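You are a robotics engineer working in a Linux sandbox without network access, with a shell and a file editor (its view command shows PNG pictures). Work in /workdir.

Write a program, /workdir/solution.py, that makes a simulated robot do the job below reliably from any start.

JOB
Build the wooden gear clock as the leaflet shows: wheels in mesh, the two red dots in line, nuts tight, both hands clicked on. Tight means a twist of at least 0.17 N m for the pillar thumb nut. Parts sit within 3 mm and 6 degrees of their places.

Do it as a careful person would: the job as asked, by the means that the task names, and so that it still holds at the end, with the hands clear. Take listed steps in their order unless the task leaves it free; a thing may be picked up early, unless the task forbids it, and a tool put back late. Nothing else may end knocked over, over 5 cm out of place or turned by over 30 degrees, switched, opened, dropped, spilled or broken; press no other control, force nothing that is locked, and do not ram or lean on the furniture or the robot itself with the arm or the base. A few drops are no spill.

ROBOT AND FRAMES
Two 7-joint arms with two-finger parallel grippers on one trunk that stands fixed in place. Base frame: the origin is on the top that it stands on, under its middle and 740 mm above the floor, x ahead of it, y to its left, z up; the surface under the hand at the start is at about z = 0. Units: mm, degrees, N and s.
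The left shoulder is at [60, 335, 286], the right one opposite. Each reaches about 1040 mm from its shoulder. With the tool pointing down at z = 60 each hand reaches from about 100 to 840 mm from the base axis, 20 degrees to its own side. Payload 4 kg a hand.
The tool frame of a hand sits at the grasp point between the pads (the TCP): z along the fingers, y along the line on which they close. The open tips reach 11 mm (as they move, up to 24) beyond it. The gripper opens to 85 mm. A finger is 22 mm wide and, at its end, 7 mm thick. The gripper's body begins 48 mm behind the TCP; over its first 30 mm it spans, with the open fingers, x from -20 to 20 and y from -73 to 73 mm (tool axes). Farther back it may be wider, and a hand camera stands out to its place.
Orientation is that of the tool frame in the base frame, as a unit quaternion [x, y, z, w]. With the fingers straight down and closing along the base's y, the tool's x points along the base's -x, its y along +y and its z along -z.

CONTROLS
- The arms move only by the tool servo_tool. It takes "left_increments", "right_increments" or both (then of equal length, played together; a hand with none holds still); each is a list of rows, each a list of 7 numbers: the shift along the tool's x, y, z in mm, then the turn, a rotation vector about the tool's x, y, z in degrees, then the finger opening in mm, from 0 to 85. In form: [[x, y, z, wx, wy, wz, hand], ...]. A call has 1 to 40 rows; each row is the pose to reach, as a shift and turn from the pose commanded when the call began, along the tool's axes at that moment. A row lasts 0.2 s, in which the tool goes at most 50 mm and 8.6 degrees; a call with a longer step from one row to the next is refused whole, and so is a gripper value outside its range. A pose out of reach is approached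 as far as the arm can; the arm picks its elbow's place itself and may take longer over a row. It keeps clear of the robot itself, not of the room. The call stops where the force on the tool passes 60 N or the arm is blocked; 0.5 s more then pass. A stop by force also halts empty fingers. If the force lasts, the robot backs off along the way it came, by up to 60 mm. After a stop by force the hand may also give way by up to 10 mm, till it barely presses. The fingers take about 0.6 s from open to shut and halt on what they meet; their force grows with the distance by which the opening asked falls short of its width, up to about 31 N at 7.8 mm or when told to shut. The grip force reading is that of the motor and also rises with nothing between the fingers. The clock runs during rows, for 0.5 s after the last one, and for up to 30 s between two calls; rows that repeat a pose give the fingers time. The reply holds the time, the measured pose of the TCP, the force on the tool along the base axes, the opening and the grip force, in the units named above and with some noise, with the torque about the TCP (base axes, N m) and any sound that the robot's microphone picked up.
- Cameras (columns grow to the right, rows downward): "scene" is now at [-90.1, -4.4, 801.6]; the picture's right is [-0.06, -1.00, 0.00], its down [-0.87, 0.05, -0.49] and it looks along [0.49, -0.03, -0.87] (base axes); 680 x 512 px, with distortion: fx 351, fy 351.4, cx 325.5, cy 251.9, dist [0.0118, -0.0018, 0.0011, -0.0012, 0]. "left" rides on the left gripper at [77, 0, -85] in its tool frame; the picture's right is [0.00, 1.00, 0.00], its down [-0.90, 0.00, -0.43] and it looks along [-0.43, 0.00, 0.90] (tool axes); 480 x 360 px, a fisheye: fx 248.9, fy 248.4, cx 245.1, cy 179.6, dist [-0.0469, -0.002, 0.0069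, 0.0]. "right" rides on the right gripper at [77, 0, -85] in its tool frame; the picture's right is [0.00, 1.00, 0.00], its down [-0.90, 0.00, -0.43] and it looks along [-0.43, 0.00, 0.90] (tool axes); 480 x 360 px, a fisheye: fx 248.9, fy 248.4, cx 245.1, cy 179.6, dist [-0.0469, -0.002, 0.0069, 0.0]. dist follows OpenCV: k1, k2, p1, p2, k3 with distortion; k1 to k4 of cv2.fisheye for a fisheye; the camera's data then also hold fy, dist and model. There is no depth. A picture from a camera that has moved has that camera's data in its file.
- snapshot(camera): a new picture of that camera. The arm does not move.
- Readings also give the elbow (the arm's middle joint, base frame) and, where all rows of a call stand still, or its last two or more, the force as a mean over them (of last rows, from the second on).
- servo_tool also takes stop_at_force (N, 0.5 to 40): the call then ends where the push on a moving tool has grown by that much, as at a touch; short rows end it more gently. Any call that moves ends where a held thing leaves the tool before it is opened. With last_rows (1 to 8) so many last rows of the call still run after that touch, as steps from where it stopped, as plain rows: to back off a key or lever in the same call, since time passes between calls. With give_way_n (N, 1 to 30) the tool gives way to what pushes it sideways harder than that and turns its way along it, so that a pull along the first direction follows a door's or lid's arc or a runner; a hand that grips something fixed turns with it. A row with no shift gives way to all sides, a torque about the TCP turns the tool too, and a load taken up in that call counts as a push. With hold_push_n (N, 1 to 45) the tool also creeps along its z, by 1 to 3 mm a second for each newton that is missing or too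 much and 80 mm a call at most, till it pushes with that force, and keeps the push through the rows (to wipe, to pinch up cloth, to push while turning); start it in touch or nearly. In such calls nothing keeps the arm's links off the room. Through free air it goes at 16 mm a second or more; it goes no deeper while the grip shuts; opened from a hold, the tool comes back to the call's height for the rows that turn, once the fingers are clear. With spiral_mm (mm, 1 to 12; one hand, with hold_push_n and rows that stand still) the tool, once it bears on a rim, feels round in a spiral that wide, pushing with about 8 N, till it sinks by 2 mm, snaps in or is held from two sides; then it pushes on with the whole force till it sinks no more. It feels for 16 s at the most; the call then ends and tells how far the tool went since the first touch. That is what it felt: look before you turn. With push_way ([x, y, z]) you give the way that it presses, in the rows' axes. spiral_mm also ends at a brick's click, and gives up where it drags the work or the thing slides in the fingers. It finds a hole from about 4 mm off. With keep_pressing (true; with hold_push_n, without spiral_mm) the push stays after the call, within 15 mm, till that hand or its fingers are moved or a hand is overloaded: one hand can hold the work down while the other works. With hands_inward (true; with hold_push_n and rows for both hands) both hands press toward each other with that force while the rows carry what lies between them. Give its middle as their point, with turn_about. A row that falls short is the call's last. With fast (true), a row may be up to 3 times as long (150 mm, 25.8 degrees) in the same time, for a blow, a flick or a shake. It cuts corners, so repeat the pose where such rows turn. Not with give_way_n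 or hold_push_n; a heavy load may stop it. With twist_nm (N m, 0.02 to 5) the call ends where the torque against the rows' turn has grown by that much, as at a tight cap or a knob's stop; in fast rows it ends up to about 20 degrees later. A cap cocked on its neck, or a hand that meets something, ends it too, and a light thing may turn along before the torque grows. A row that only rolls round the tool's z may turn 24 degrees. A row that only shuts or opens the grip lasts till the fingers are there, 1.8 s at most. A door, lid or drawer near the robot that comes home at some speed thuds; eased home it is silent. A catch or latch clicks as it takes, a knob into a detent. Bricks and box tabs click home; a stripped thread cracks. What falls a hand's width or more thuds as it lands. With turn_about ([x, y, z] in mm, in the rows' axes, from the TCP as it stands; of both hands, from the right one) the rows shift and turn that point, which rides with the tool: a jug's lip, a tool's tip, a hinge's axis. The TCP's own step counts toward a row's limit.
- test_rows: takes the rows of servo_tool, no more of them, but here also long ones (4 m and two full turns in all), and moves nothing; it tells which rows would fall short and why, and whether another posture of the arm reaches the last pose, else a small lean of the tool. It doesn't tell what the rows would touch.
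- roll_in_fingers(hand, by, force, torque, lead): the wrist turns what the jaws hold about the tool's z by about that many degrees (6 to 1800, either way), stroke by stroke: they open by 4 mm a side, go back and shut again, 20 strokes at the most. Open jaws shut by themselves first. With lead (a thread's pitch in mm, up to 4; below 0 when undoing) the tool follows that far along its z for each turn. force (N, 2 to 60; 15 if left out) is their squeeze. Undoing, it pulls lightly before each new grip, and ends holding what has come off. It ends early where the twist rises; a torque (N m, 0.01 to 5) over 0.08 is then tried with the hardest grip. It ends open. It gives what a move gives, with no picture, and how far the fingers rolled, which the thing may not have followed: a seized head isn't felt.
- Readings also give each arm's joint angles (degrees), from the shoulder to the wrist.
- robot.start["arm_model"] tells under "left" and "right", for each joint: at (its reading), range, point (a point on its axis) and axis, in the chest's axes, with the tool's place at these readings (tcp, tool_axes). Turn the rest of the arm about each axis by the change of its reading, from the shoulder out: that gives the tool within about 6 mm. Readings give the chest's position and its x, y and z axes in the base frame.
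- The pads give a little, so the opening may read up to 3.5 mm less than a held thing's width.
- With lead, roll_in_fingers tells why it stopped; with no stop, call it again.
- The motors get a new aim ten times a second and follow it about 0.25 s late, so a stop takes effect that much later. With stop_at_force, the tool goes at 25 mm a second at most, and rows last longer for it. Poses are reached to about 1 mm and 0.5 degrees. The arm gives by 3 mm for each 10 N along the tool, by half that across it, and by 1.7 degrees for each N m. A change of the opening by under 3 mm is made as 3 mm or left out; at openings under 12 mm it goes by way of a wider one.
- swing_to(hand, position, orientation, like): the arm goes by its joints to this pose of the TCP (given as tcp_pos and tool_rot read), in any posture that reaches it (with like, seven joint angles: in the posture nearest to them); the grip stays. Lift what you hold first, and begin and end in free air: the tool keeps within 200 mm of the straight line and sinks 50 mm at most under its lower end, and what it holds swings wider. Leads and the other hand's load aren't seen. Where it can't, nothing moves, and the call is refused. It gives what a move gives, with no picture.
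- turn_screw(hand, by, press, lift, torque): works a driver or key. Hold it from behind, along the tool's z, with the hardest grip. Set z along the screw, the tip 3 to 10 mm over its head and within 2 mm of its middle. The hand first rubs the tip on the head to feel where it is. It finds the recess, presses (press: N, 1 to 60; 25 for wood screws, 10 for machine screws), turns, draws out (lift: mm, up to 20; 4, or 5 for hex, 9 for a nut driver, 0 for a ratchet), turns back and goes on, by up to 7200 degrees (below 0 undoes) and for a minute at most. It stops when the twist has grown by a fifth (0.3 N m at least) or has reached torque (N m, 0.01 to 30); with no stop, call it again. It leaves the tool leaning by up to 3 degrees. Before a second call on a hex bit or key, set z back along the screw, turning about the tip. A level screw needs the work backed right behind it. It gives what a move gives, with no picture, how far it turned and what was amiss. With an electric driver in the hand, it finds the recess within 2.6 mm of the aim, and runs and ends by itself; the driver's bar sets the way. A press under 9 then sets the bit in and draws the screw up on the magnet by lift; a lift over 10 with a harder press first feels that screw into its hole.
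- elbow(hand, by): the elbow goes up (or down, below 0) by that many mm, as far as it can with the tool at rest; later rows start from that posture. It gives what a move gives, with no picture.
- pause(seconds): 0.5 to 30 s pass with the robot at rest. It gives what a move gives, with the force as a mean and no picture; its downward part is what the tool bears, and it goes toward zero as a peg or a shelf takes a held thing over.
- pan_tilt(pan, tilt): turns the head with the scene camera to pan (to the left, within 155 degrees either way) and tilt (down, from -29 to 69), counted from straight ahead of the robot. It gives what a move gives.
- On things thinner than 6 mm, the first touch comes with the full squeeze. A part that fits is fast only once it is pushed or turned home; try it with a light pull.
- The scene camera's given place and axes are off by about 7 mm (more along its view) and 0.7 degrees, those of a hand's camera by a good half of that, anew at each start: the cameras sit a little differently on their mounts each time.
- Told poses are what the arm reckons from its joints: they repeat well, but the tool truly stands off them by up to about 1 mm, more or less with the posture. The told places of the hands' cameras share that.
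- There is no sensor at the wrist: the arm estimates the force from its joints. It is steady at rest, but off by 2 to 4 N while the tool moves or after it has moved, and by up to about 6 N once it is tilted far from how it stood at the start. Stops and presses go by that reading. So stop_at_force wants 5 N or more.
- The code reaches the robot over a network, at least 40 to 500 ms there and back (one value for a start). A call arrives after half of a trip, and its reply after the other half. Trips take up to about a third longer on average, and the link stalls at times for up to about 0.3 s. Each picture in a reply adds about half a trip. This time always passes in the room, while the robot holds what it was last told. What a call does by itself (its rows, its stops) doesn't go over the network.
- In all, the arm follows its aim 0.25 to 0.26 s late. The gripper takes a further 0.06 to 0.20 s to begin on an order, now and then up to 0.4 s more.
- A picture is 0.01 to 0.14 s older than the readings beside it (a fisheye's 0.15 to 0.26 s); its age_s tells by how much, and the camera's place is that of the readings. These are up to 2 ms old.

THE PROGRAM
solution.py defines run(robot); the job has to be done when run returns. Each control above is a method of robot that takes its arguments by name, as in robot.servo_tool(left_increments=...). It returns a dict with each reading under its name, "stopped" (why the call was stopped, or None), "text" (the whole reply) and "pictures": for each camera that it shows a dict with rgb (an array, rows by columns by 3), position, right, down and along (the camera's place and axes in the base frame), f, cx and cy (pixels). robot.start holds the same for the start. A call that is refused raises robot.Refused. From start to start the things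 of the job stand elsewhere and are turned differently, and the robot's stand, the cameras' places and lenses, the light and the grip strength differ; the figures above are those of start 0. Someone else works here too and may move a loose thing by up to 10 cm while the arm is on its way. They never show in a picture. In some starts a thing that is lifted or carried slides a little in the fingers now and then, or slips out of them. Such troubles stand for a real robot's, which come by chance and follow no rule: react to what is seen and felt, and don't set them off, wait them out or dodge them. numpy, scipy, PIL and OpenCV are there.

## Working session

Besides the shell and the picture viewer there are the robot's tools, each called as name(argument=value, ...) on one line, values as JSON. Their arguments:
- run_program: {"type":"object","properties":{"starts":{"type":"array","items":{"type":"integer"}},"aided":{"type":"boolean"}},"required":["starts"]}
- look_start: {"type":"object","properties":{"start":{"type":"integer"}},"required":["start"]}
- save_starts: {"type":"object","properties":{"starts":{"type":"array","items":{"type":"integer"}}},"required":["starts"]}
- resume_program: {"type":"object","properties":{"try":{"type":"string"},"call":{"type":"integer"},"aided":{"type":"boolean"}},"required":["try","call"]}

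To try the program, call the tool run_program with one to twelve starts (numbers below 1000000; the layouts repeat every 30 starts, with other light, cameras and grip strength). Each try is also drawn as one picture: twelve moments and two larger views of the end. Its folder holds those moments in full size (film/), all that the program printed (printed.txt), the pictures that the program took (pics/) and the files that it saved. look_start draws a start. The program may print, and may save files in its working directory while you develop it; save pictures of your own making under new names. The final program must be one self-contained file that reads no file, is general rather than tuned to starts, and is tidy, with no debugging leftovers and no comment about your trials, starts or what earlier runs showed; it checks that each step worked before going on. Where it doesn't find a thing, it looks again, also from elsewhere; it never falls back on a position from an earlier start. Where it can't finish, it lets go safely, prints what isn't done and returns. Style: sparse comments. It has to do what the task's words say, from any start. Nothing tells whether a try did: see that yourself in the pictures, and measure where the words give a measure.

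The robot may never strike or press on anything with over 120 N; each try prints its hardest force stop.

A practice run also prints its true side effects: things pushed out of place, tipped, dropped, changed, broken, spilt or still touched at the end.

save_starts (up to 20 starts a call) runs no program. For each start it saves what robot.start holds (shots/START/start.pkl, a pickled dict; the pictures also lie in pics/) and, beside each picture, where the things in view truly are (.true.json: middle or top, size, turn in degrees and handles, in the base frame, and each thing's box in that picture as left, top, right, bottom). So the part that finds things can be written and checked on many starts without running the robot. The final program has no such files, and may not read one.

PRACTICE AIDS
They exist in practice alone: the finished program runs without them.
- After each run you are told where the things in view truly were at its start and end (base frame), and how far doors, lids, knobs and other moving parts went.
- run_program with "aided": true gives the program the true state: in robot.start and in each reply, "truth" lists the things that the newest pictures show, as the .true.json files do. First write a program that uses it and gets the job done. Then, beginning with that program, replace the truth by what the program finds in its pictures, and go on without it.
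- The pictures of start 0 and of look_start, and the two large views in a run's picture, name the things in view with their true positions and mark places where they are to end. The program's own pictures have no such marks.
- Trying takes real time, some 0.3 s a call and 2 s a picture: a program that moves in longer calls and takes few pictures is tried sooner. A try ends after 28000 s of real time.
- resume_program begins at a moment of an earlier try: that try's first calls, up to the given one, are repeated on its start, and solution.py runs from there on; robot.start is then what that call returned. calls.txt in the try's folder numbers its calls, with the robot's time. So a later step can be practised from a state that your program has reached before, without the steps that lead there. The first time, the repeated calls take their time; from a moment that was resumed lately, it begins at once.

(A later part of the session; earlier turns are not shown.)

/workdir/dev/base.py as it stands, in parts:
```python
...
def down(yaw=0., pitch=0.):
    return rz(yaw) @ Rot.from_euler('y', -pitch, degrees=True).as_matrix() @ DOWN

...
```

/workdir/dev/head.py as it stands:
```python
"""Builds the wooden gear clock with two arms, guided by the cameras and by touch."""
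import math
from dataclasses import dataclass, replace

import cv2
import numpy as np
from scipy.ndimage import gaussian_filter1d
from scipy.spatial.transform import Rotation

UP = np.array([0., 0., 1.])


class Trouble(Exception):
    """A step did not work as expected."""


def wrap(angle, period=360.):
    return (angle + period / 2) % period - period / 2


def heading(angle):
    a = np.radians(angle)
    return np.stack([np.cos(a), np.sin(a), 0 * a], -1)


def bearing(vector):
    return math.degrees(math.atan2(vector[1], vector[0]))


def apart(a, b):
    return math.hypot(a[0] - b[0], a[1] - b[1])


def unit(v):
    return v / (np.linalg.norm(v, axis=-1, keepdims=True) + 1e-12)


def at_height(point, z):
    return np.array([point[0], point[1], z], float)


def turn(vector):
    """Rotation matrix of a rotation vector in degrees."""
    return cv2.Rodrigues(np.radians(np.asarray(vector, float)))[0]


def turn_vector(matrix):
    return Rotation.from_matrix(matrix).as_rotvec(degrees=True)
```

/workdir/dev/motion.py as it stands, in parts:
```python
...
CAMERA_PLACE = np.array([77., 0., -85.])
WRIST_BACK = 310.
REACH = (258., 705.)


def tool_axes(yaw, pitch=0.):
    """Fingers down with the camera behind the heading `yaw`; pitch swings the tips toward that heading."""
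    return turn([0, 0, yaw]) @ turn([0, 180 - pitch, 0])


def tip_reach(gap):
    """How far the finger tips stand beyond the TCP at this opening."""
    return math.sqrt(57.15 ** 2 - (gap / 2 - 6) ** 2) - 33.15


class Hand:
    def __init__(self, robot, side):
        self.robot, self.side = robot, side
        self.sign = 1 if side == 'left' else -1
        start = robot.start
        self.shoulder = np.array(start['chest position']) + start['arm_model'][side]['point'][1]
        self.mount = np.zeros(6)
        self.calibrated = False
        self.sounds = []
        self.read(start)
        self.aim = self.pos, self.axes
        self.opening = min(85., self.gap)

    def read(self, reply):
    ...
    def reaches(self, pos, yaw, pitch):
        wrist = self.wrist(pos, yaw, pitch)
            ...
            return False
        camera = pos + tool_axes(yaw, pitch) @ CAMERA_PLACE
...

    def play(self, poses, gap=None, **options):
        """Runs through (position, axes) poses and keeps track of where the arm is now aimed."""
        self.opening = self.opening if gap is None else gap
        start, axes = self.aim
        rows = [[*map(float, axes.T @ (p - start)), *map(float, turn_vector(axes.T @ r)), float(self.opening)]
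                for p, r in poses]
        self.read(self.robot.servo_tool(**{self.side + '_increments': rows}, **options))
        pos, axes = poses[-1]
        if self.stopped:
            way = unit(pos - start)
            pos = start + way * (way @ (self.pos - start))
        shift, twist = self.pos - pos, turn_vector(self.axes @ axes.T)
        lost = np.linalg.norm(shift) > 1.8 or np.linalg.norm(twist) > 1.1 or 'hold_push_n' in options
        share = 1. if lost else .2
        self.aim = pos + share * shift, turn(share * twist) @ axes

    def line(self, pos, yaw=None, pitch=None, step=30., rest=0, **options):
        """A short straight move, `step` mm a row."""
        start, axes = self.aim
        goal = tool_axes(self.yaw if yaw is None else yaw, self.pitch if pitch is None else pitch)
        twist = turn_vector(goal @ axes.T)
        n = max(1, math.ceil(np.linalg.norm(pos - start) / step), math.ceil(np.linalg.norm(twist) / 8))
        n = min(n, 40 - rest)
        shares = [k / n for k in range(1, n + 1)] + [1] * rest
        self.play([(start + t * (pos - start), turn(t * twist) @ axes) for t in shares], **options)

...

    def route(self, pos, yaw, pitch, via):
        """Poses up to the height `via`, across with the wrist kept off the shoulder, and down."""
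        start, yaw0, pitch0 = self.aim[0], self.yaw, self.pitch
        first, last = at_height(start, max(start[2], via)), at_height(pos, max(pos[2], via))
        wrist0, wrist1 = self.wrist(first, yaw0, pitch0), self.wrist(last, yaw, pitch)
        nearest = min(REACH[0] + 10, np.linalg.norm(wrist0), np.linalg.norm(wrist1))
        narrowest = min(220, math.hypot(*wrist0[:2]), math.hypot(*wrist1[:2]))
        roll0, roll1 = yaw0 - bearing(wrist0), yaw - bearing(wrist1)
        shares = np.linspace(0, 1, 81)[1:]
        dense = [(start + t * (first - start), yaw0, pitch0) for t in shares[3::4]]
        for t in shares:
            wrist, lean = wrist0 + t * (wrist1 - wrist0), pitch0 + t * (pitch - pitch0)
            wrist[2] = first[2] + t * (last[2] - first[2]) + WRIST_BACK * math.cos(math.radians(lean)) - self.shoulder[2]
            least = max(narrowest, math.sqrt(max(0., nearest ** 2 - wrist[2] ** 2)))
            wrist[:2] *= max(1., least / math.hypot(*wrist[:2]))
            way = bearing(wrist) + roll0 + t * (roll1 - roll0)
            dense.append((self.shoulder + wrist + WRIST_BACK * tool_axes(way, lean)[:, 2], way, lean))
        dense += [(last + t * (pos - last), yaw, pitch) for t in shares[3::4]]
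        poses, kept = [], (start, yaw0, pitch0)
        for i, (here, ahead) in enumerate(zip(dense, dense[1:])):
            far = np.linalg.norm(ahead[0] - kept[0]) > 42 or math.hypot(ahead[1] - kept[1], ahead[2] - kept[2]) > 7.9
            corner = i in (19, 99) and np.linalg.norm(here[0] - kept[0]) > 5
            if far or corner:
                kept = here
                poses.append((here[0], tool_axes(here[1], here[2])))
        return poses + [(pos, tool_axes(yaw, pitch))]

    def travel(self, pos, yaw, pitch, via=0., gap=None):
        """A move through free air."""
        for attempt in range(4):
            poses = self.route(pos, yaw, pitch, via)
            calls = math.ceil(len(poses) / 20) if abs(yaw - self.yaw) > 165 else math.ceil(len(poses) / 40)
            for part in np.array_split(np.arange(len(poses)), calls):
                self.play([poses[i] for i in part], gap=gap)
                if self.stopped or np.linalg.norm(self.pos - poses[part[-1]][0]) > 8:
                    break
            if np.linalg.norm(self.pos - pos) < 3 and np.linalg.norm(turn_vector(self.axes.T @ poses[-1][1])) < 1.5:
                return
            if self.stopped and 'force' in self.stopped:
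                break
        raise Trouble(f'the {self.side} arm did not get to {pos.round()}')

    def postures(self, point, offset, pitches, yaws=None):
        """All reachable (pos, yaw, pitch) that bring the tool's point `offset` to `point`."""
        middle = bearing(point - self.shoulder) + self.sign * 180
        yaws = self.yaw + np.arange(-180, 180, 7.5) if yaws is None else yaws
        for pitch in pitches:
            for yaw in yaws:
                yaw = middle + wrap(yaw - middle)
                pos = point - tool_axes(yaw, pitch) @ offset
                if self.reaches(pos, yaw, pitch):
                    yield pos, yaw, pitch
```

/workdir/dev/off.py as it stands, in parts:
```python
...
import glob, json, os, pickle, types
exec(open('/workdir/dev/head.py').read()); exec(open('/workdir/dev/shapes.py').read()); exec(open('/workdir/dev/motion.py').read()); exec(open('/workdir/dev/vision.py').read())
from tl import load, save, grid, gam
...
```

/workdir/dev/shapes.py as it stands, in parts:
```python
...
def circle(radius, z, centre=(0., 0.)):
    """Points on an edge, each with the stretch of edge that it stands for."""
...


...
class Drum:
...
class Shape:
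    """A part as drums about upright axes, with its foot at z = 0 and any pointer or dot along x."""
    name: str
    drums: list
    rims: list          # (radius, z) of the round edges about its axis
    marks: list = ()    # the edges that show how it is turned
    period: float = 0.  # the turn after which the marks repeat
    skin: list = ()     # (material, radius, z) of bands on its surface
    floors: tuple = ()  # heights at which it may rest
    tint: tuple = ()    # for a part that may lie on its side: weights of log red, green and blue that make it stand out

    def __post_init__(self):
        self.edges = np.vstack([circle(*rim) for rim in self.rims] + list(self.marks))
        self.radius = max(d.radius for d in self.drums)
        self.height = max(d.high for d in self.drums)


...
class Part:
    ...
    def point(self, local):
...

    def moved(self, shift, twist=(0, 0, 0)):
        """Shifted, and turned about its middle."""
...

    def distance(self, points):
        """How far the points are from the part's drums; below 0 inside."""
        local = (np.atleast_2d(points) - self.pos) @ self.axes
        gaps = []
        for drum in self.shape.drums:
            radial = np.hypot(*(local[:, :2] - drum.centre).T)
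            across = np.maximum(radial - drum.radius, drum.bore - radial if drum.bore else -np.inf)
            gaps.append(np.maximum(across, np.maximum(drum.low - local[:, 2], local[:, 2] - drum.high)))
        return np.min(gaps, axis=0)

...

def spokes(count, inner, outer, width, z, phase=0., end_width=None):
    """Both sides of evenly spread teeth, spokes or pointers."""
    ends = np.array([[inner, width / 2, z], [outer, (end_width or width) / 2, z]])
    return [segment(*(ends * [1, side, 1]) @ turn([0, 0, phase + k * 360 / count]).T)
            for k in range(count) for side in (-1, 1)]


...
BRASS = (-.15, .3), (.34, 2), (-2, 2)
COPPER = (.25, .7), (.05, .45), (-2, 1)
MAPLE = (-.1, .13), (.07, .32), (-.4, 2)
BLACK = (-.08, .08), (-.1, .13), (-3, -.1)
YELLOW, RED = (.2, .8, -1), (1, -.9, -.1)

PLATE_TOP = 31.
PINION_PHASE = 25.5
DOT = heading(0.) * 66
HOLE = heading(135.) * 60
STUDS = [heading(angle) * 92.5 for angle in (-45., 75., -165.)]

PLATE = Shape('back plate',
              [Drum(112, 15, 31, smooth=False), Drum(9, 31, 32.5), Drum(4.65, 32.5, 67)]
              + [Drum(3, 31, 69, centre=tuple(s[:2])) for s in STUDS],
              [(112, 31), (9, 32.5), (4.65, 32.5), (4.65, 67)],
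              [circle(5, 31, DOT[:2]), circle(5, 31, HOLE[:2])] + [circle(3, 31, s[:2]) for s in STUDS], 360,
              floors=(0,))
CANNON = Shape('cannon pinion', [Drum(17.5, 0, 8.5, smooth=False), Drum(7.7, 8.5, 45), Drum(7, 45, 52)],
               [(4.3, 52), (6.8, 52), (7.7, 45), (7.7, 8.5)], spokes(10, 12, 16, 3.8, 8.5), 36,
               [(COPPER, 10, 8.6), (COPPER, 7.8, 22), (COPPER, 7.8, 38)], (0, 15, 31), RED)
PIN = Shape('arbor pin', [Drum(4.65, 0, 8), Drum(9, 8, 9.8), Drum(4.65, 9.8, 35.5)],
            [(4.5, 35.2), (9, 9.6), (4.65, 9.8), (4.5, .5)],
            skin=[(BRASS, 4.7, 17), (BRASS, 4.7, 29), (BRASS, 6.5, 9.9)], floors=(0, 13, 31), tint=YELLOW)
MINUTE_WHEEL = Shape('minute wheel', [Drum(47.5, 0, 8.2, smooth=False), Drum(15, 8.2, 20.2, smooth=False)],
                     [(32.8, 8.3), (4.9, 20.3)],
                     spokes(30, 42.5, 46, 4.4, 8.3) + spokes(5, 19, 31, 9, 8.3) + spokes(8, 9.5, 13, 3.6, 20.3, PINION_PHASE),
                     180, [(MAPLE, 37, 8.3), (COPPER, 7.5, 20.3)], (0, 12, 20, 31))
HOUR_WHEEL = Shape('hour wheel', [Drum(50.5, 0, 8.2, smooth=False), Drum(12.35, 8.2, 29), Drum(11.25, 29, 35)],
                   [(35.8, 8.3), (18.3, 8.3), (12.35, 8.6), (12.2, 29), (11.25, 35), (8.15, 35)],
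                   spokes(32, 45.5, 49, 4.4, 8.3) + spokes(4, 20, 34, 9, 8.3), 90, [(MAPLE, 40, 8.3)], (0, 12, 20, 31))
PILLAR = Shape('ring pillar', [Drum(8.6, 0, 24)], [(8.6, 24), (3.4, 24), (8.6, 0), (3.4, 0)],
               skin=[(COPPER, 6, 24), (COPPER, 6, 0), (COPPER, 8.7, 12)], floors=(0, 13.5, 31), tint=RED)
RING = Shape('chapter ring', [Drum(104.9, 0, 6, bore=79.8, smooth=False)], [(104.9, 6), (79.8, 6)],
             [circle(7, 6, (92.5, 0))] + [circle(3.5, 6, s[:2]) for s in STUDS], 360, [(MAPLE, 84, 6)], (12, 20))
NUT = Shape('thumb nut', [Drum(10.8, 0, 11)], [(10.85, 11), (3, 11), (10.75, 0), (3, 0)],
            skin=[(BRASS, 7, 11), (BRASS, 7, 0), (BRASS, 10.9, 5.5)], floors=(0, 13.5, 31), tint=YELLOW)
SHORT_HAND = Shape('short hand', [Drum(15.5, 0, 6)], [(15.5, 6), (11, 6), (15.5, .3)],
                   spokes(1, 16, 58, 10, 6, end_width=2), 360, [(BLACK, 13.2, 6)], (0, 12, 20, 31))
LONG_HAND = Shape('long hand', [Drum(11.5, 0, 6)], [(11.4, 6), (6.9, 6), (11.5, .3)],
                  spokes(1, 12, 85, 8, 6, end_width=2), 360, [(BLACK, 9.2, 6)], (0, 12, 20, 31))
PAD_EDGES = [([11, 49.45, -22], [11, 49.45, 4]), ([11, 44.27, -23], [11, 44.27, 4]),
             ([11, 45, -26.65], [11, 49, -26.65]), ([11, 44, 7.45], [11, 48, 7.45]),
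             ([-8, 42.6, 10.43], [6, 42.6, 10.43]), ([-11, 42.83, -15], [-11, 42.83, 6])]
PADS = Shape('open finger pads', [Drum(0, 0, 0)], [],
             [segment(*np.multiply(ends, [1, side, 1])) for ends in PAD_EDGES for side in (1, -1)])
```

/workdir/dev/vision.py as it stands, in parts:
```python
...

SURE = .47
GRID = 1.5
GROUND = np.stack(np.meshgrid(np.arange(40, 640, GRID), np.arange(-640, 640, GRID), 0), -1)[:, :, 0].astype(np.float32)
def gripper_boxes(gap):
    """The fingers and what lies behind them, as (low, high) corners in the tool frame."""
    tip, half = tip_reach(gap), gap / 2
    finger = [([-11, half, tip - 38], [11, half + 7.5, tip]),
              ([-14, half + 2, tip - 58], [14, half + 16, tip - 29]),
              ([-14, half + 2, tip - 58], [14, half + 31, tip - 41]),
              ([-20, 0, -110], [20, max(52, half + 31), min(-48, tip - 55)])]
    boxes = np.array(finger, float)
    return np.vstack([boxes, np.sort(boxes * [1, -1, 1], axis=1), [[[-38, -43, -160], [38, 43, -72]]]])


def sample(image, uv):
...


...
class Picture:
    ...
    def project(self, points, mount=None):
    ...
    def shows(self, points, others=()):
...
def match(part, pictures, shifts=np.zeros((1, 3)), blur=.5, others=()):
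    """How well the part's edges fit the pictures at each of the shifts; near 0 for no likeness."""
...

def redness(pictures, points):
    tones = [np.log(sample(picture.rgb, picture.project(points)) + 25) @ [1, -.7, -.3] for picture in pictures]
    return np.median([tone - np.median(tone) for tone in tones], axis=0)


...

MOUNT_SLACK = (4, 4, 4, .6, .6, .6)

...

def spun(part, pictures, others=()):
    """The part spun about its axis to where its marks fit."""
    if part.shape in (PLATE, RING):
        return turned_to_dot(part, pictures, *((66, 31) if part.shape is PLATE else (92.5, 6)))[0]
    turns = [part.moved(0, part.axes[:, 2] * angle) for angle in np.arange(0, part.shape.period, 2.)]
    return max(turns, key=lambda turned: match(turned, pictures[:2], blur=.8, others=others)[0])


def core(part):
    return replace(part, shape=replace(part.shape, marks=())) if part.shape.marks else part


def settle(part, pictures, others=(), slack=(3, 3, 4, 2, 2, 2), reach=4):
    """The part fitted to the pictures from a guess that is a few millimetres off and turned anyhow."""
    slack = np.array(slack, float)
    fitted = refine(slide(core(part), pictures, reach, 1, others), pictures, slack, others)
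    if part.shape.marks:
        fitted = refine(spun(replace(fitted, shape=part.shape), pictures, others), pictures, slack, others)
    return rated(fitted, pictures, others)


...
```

```bash
cd /workdir/dev && python3 - <<'E'
s=open('shapes.py').read()
s=s.replace('''    tint: tuple = ()    # for a part''','''    grip: tuple = ()    # the width between the pads and the lowest that the finger tips may go
    tint: tuple = ()    # for a part''')
a=s.index('PLATE_TOP = 31.'); b=s.index('PAD_EDGES =')
s=s[:a]+'''PLATE_TOP = 31.
DOT = heading(0.) * 66
HOLE = heading(135.) * 60
STUDS = [heading(angle) * 92.5 for angle in (-45., 75., -165.)]

POST = Shape('centre post', [Drum(9, 31, 32.5), Drum(4.65, 32.5, 67)], [(9, 32.5), (4.65, 32.5), (4.65, 67)])
STUD = Shape('stud', [Drum(3, 31, 69)], [(3, 31), (2.6, 69.3)])
PIN_HOLE = Shape('pin hole', [Drum(5, 30, 31)], [(5, 31)])
PLATE = Shape('back plate',
              [Drum(112, 15, 31, smooth=False), *POST.drums] + [Drum(3, 31, 69, centre=tuple(s[:2])) for s in STUDS],
              [(112, 31), *POST.rims],
              marks=[circle(5, 31, DOT[:2]), circle(5, 31, HOLE[:2])] + [circle(3, 31, s[:2]) for s in STUDS],
              period=360, floors=(0,))
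CANNON = Shape('cannon pinion', [Drum(17.5, 0, 8.5, smooth=False), Drum(7.7, 8.5, 45), Drum(7, 45, 52)],
               [(4.3, 52), (6.8, 52), (7.7, 45), (7.7, 8.5)], marks=spokes(10, 12, 16, 3.8, 8.5), period=36,
               skin=[(COPPER, 10, 8.6), (COPPER, 7.8, 22), (COPPER, 7.8, 38)],
               floors=(0, 15, 31), grip=(15.4, 24), tint=RED)
PIN = Shape('arbor pin', [Drum(4.65, 0, 8), Drum(9, 8, 9.8), Drum(4.65, 9.8, 35.5)],
            [(4.5, 35.2), (9, 9.6), (4.65, 9.8), (4.5, .5)],
            skin=[(BRASS, 4.7, 17), (BRASS, 4.7, 29), (BRASS, 6.5, 9.9)],
            floors=(0, 13, 31), grip=(9.3, 13), tint=YELLOW)
MINUTE_WHEEL = Shape('minute wheel', [Drum(47.5, 0, 8.2, smooth=False), Drum(15, 8.2, 20.2, smooth=False)],
                     [(32.8, 8.3), (4.9, 20.3)], marks=spokes(30, 42.5, 46, 4.4, 8.3) + spokes(5, 19, 31, 9, 8.3),
                     period=72, skin=[(MAPLE, 37, 8.3), (COPPER, 7.5, 20.3)], floors=(0, 12, 20, 31), grip=(29, 10))
PINION = Shape('minute pinion', MINUTE_WHEEL.drums, [], marks=spokes(8, 9.5, 13, 3.6, 20.3), period=45)
HOUR_WHEEL = Shape('hour wheel', [Drum(50.5, 0, 8.2, smooth=False), Drum(12.35, 8.2, 29), Drum(11.25, 29, 35)],
                   [(35.8, 8.3), (18.3, 8.3), (12.35, 8.6), (12.2, 29), (11.25, 35), (8.15, 35)],
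                   marks=spokes(32, 45.5, 49, 4.4, 8.3) + spokes(4, 20, 34, 9, 8.3), period=90,
                   skin=[(MAPLE, 40, 8.3)], floors=(0, 12, 20, 31), grip=(24, 12))
PILLAR = Shape('ring pillar', [Drum(8.6, 0, 24)], [(8.6, 24), (3.4, 24), (8.6, 0), (3.4, 0)],
               skin=[(COPPER, 6, 24), (COPPER, 6, 0), (COPPER, 8.7, 12)],
               floors=(0, 13.5, 31), grip=(17.2, 7), tint=RED)
RING = Shape('chapter ring', [Drum(104.9, 0, 6, bore=79.8, smooth=False)], [(104.9, 6), (79.8, 6)],
             marks=[circle(7, 6, (92.5, 0))] + [circle(3.5, 6, s[:2]) for s in STUDS], period=360,
             skin=[(MAPLE, 84, 6)], floors=(12, 20), grip=(25.1, -4))
NUT = Shape('thumb nut', [Drum(10.8, 0, 11)], [(10.85, 11), (3, 11), (10.75, 0), (3, 0)],
            skin=[(BRASS, 7, 11), (BRASS, 7, 0), (BRASS, 10.9, 5.5)],
            floors=(0, 13.5, 31), grip=(21.2, 2), tint=YELLOW)
SHORT_HAND = Shape('short hand', [Drum(15.5, 0, 6)], [(15.5, 6), (11, 6), (15.5, .3)],
                   marks=spokes(1, 16, 58, 10, 6, end_width=2), period=360,
                   skin=[(BLACK, 13.2, 6)], floors=(0, 12, 20, 31), grip=(31, .7))
LONG_HAND = Shape('long hand', [Drum(11.5, 0, 6)], [(11.4, 6), (6.9, 6), (11.5, .3)],
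                  marks=spokes(1, 12, 85, 8, 6, end_width=2), period=360,
                  skin=[(BLACK, 9.2, 6)], floors=(0, 12, 20, 31), grip=(22.5, .7))
'''+s[b:]
s=s.replace("def spokes(count, inner, outer, width, z, phase=0., end_width=None):","def spokes(count, inner, outer, width, z, end_width=None):").replace("phase + k * 360","k * 360")
s=s.replace('''    def distance(self''','''    def within(self, pos, axes):
        """The part as seen from the frame at `pos` with these axes."""
        return replace(self, pos=(self.pos - pos) @ axes, axes=axes.T @ self.axes)

    def carried(self, pos, axes):
        """The reverse of `within`."""
        return replace(self, pos=pos + axes @ self.pos, axes=axes @ self.axes)

    def distance(self''')
s+='''

def joined(parts):
    """The plate with the parts that sit on it, given in its frame, as one shape."""
    drums, marks = list(PLATE.drums), list(PLATE.marks)
    for part in parts:
        x, y, z = part.pos
        drums += [replace(d, low=d.low + z, high=d.high + z, centre=(x, y)) for d in part.shape.drums]
        edges = (part if part.shape is RING else core(part)).shape.edges
        marks.append(np.hstack([part.point(edges[:, :3]), edges[:, 3:] @ part.axes.T]))
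    return replace(PLATE, drums=drums, marks=marks)
'''
s=s.replace('''def spokes(''','''def core(part):
    return replace(part, shape=replace(part.shape, marks=())) if part.shape.marks else part


def spokes(''')
open('shapes.py','w').write(s)

s=open('vision.py').read()
s=s.replace('''def core(part):
    return replace(part, shape=replace(part.shape, marks=())) if part.shape.marks else part


''','')
a=s.index('def redness('); b=s.index('MOUNT_SLACK =')
s=s[:a]+s[b:]
a=s.index('def spun('); b=s.index('def settle(')
s=s[:a]+'''def redness(pictures, points, others=()):
    """How red each of the points looks, in the pictures that show it."""
    total = weight = 0
    for picture in pictures:
        seen = picture.shows(points, others)
        total += (np.log(sample(picture.rgb, picture.project(points)) + 10) - picture.grey) @ [1, -1, 0] * seen
        weight += seen
    return total / np.maximum(weight, 1)


def spun(part, pictures, others=()):
    """The part spun about its axis to where its marks fit."""
    angles = np.arange(0, part.shape.period, 2.)
    if part.shape is RING:
        scores = gaussian_filter1d(redness(pictures, part.point(heading(angles) * 92.5 + 6 * UP)), 1.5, mode='wrap')
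    else:
        scores = [match(part.moved(0, part.axes[:, 2] * angle), pictures[:2], blur=.8, others=others)[0]
                  for angle in angles]
    return part.moved(0, part.axes[:, 2] * angles[np.argmax(scores)])


'''+s[b:]
s=s.replace("SURE = .47\n","SURE = .4\n")
s=s.replace('''    finger = [([-11, half, tip - 38], [11, half + 7.5, tip]),
              ([-14, half + 2, tip - 58], [14, half + 16, tip - 29]),
              ([-14, half + 2, tip - 58], [14, half + 31, tip - 41]),
''','''    finger = [([-11, half, tip - 38], [11, half + 7.2, tip]),
              ([-8, half + 2, tip - 38], [8, half + 11, tip - 7]),
              ([-14, half + 2, tip - 58], [14, half + 16, tip - 35]),
              ([-14, half + 2, tip - 58], [14, half + 31, tip - 42]),
''')
open('vision.py','w').write(s)

s=open('motion.py').read()
a=s.index('    def line(self'); b=s.index('    def route(')
s=s[:a]+'''    def line(self, pos, axes=None, step=30., **options):
        """A short straight move, `step` mm a row."""
        start, first = self.aim
        twist = np.zeros(3) if axes is None else turn_vector(axes @ first.T)
        n = min(40, max(1, math.ceil(np.linalg.norm(pos - start) / step), math.ceil(np.linalg.norm(twist) / 8)))
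        self.play([(start + t * (pos - start), turn(t * twist) @ first) for t in np.arange(1, n + 1) / n], **options)

    def shift(self, by, **options):
        self.line(self.aim[0] + by, **options)

    def turn_about(self, point, angle, sink=0., **options):
        """Turns the tool about the upright line through `point`."""
        pos, axes = self.aim
        n = math.ceil(abs(angle) / 8)
        spins = [(t, turn(UP * angle * t)) for t in np.arange(1, n + 1) / n]
        self.play([(point + spin @ (pos - point) - t * sink * UP, spin @ axes) for t, spin in spins], **options)

    def roll(self, angle, **options):
        """Turns the tool about its own axis, clockwise from above."""
        pos, axes = self.aim
        n = math.ceil(abs(angle) / 23)
        self.play([(pos, axes @ turn(UP * angle * k / n)) for k in range(1, n + 1)], **options)

    def set_gap(self, gap):
        self.play([self.aim], gap=gap)

    def take_over(self, reply):
        self.read(reply)
        self.aim = self.pos, self.axes

    def look(self):
        self.read(self.robot.pause(seconds=.5))
        return Picture(self.robot.snapshot(camera=self.side)['pictures'][self.side], self)

'''+s[b:]
s=s.replace('''        self.read(self.robot.servo_tool(**{self.side + '_increments': rows}, **options))
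''','''        self.read(self.robot.servo_tool(**{self.side + '_increments': self.rows(poses)}, **options))
''')
s=s.replace('''        start, axes = self.aim
        rows = [[*map(float, axes.T @ (p - start)), *map(float, turn_vector(axes.T @ r)), float(self.opening)]
                for p, r in poses]
''','''        start = self.aim[0]
''')
s=s.replace('''    def play(self''','''    def rows(self, poses):
        start, axes = self.aim
        return [[*map(float, axes.T @ (p - start)), *map(float, turn_vector(axes.T @ r)), float(self.opening)]
                for p, r in poses]

    def play(self''')
s=s.replace('''    def travel(self''','''    def can_travel(self, pos, yaw, pitch, via):
        poses = self.route(pos, yaw, pitch, via)
        poses = poses[::-math.ceil(len(poses) / 40)][::-1]
        try:
            return 'fall short' not in self.robot.test_rows(**{self.side + '_increments': self.rows(poses)})['text']
        except self.robot.Refused:
            return False

    def travel(self''')
s=s.replace("        self.calibrated = False\n","        self.parked = False\n")
s=s.replace("    def travel(self, pos, yaw, pitch, via=0., gap=None):\n        \"\"\"A move through free air.\"\"\"\n","    def travel(self, pos, yaw, pitch, via, gap=None):\n        \"\"\"A move through free air.\"\"\"\n        self.parked = False\n")
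a=s.index('    def postures(')
s=s[:a]+'''    def turned_for(self, pos, yaw):
        """The same heading, counted so that it lies in the range of the last joint."""
        middle = bearing(pos - self.shoulder) + self.sign * 180
        return middle + wrap(yaw - middle)

    def park(self):
        """Out of the way, high up on its own side and with the elbow up."""
        if self.parked:
            return
        pos, yaw = np.array([330., self.sign * 470, 360]), self.sign * 90
        if abs(self.joints[0]) < 90 and abs(self.joints[2]) < 50 and self.can_travel(pos, yaw, 0, 200):
            self.travel(pos, yaw, 0, 200, gap=85)
        else:
            self.shift(UP * max(1., pos[2] - self.pos[2]), gap=85)
            self.take_over(self.robot.swing_to(hand=self.side, position=pos.tolist(),
                                               orientation=Rotation.from_matrix(tool_axes(yaw)).as_quat().tolist(),
                                               like=[self.sign * 25, 5, 0, 95, 0, 80, 115]))
        self.parked = True

    def view(self, point, distance, slant=15., yaw=None):
        """A picture of `point` from about this distance, `slant` degrees off the tool's axis."""
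        ray, options = np.array([-math.sin(math.radians(slant)), 0, math.cos(math.radians(slant))]), []
        wanted = self.yaw if yaw is None else yaw
        for pitch in (0, -10, 10, -20, 20, -30, 30, -40):
            for way in wanted + np.arange(-180, 180, 15):
                axes = tool_axes(way, pitch)
                back = max(distance, (SAFE_HEIGHT - point[2] + (axes @ CAMERA_PLACE)[2]) / -(axes @ ray)[2])
                pos = point - axes @ (CAMERA_PLACE + back * ray)
                way = self.turned_for(pos, way)
                if back < 450 and self.reaches(pos, way, pitch) and pos[0] < FORWARD_LIMIT:
                    options.append((abs(way - wanted) + 5 * abs(pitch), pos, way, pitch))
        for _, pos, way, pitch in sorted(options, key=lambda option: option[0])[:25]:
            if self.can_travel(pos, way, pitch, SAFE_HEIGHT):
                self.travel(pos, way, pitch, SAFE_HEIGHT, gap=85)
                return self.look()
        raise Trouble(f'the {self.side} arm cannot look at {point.round()}')
'''
s=s.replace("REACH = (258., 705.)\n","REACH = (258., 705.)\nSAFE_HEIGHT = 122.\nFORWARD_LIMIT = 500.\n")
open('motion.py','w').write(s)
E
cat > grips.py <<'E'


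# ---------------------------------------------------------------- grips

@dataclass
class Pose:
    pos: np.ndarray
    axes: np.ndarray
    yaw: float
    pitch: float


def box_points(low, high):
    size = max(5., np.max(high - low) / 6)
    ticks = [np.linspace(a, b, math.ceil((b - a) / size) + 1) for a, b in zip(low, high)]
    points = np.stack(np.meshgrid(*ticks), -1).reshape(-1, 3)
    return points[((points == low) | (points == high)).any(1)]


@lru_cache
def gripper_points(gap):
    camera = CAMERA_PLACE + [[-30, -20, -30], [20, 20, 12]]
    wrist = np.array([[-46., -46, -340], [50, 46, -160]])
    return np.vstack([box_points(*box) for box in (*gripper_boxes(gap), camera, wrist)])


def clearance(pose, gap, obstacles, backdrop):
    """The room between the hand and the parts, the boards and the leaflet that leans behind them."""
    local = gripper_points(round(gap))
    points = pose.pos + local @ pose.axes.T
    room = points[local[:, 2] < -12, 2].min() - 14
    if abs(pose.pitch) > 15:
        room = min(room, (backdrop + .55 * points[:, 2] - points[:, 0]).min())
    low = points[points[:, 2] < 110]
    return min([room] + [part.distance(low).min() for part in obstacles if len(low)])


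def is_upright(part):
    return part.tilt < 20


def lowest_point(part):
    lean = math.sin(math.radians(part.tilt))
    return min(part.point(UP * z)[2] - d.radius * lean for d in part.shape.drums for z in (d.low, d.high))


def grips_on(part):
    """(cost, pose) for each way to take the part."""
    width, lowest = part.shape.grip
    axis, tip = part.axes[:, 2], tip_reach(width)
    if part.shape is RING:
        ways = [(angle + side, part.point(heading(angle) * 92.35) - part.pos)
                for angle in np.arange(0., 360, 15) for side in (-90, 90)]
        ways, pitches = [(part.spin + yaw, off) for yaw, off in ways], (0, -10, 10)
    elif part.shape.period == 360:
        ways, pitches = [(part.spin, 0), (part.spin + 180, 0)], (0, -8, 8, -16)
    elif is_upright(part):
        ways = [(yaw, 0) for yaw in np.arange(0., 360, 7.5)]
        pitches = (0, -8, 8, -16, 16, -24, 24, -32, 32, -40, 40, -48)
    else:
        ways, pitches = [(bearing(axis), 0), (bearing(axis) + 180, 0)], range(-65, 45, 5)
    for yaw, off in ways:
        for pitch in pitches:
            axes = tool_axes(yaw, pitch)
            across, along = axes[:, 0], axes[:, 2]
            lean = math.degrees(math.asin(np.clip(across @ axis, -1, 1)))
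            if along @ axis > .15:
                continue
            # The corner of the pads that is nearest to the foot goes down to `lowest`.
            corner = part.pos + off + axis * lowest
            if is_upright(part):
                sideways = 11 * max(0., 1 - abs(lean) / 25)
                corner -= np.sign(lean) * sideways * (across - axis * (across @ axis))
            pos = corner + np.sign(lean) * 11 * across - tip * along
            if not is_upright(part):
                lift = unit(UP - axis * axis[2])
                floor = max(lowest_point(part) + 1.5, part.middle[2] - 9)
                pos += lift * (floor - (pos + tip * along)[2] + 11 * abs(across[2])) / lift[2]
            yield abs(pitch) + abs(lean), Pose(pos, axes, yaw, pitch)


def in_grip(part, pos, axes):
    """The part in the tool frame, once the pads have centred and squared it."""
    held = part.within(pos, axes)
    axis = held.axes[:, 2]
    held = held.moved(0, np.degrees(np.cross(axis, unit(axis * [1, 0, 1]))))
    sideways = math.copysign(92.35, held.pos[1]) if part.shape is RING else 0.
    return replace(held, pos=np.array([held.pos[0], sideways, held.pos[2]]))


def pose_for(held, goal, yaw, period=0.):
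    """The tool pose, headed about `yaw`, that puts the held part at the goal; its spin counts modulo `period`."""
    axis = held.axes[:, 2]
    pitch = math.degrees(math.atan2(-axis[0], -axis[2]))
    axes = tool_axes(yaw, pitch)
    axes = turn(np.degrees(np.cross(axes @ axis, goal.axes[:, 2]))) @ axes
    spin = wrap(goal.spin - bearing(axes @ held.axes[:, 0]), period) if period else 0.
    axes = turn(UP * spin) @ axes
    return Pose(goal.pos - axes @ held.pos, axes, yaw + spin, pitch)


def clutter(part, pose, gap, picture):
    """How unlike the rest of the surface it looks where the finger tips come down."""
    floor = lowest_point(part)
    tips = [[x, side * (gap / 2 + y), tip_reach(gap)] for x in range(-12, 13, 4) for y in (1, 5, 9) for side in (1, -1)]
    under = (pose.pos + tips @ pose.axes.T) * [1, 1, 0] + floor * UP
    around = at_height(part.middle, floor) + heading(np.arange(0., 360, 10)) * (part.shape.radius + 7)
    tones = []
    for points in (under, around):
        points = points[picture.shows(points, [part])]
        if len(points) < 5:
            return 0.
        tones.append(-np.diff(np.log(sample(picture.rgb, picture.project(points)) + 10)))
    return np.mean(np.linalg.norm(tones[0] - np.median(tones[1], axis=0), axis=1) > .16)
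E
sed -i 's/^from dataclasses import dataclass, replace/from dataclasses import dataclass, replace\nfrom functools import lru_cache/' head.py
```

```text
(no output)
```

```bash
cd /workdir; ls; ls dev; wc dev/*.py
```

```text
dev
layouts.txt
pics
runs
shots
solution.py
start0
v
ba.py
base.py
e1.py
e10.py
e11.py
e12.py
e2.py
e3.py
e4.py
e5.py
e6.py
e7.py
e8.py
e9.py
geo.py
grips.py
he0_left.npy
he0_right.npy
head.py
motion.py
ms.pkl
off.py
pp.py
shapes.py
sheet.py
t1.py
t2.py
t3.py
t4.py
t5.py
t6.py
t7.py
t8.py
tl.py
vision.py
   42   130  2021 dev/ba.py
   73   468  3376 dev/base.py
    7    46   314 dev/e1.py
   17   146  1008 dev/e10.py
   34   216  1608 dev/e11.py
   33   235  1830 dev/e12.py
   38   255  1478 dev/e2.py
   33   282  1668 dev/e3.py
   38   238  1611 dev/e4.py
   20   100   736 dev/e5.py
   13   122   724 dev/e6.py
    9    61   475 dev/e7.py
   14   109   729 dev/e8.py
    9    81   601 dev/e9.py
   48   159  2620 dev/geo.py
  114   676  4977 dev/grips.py
   51   131  1130 dev/head.py
  204  1220 10326 dev/motion.py
   31   296  2263 dev/off.py
   24   151  1062 dev/pp.py
  203  1326 10081 dev/shapes.py
   12    41   672 dev/sheet.py
   15    46   903 dev/t1.py
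   22    71  1177 dev/t2.py
   28    85  1446 dev/t3.py
   15    74  1224 dev/t4.py
   34   195  2338 dev/t5.py
   15    82  1175 dev/t6.py
   34   131  2585 dev/t7.py
   16    69  1107 dev/t8.py
   62   162  3062 dev/tl.py
  352  2119 17171 dev/vision.py
 1660  9523 83498 total
```

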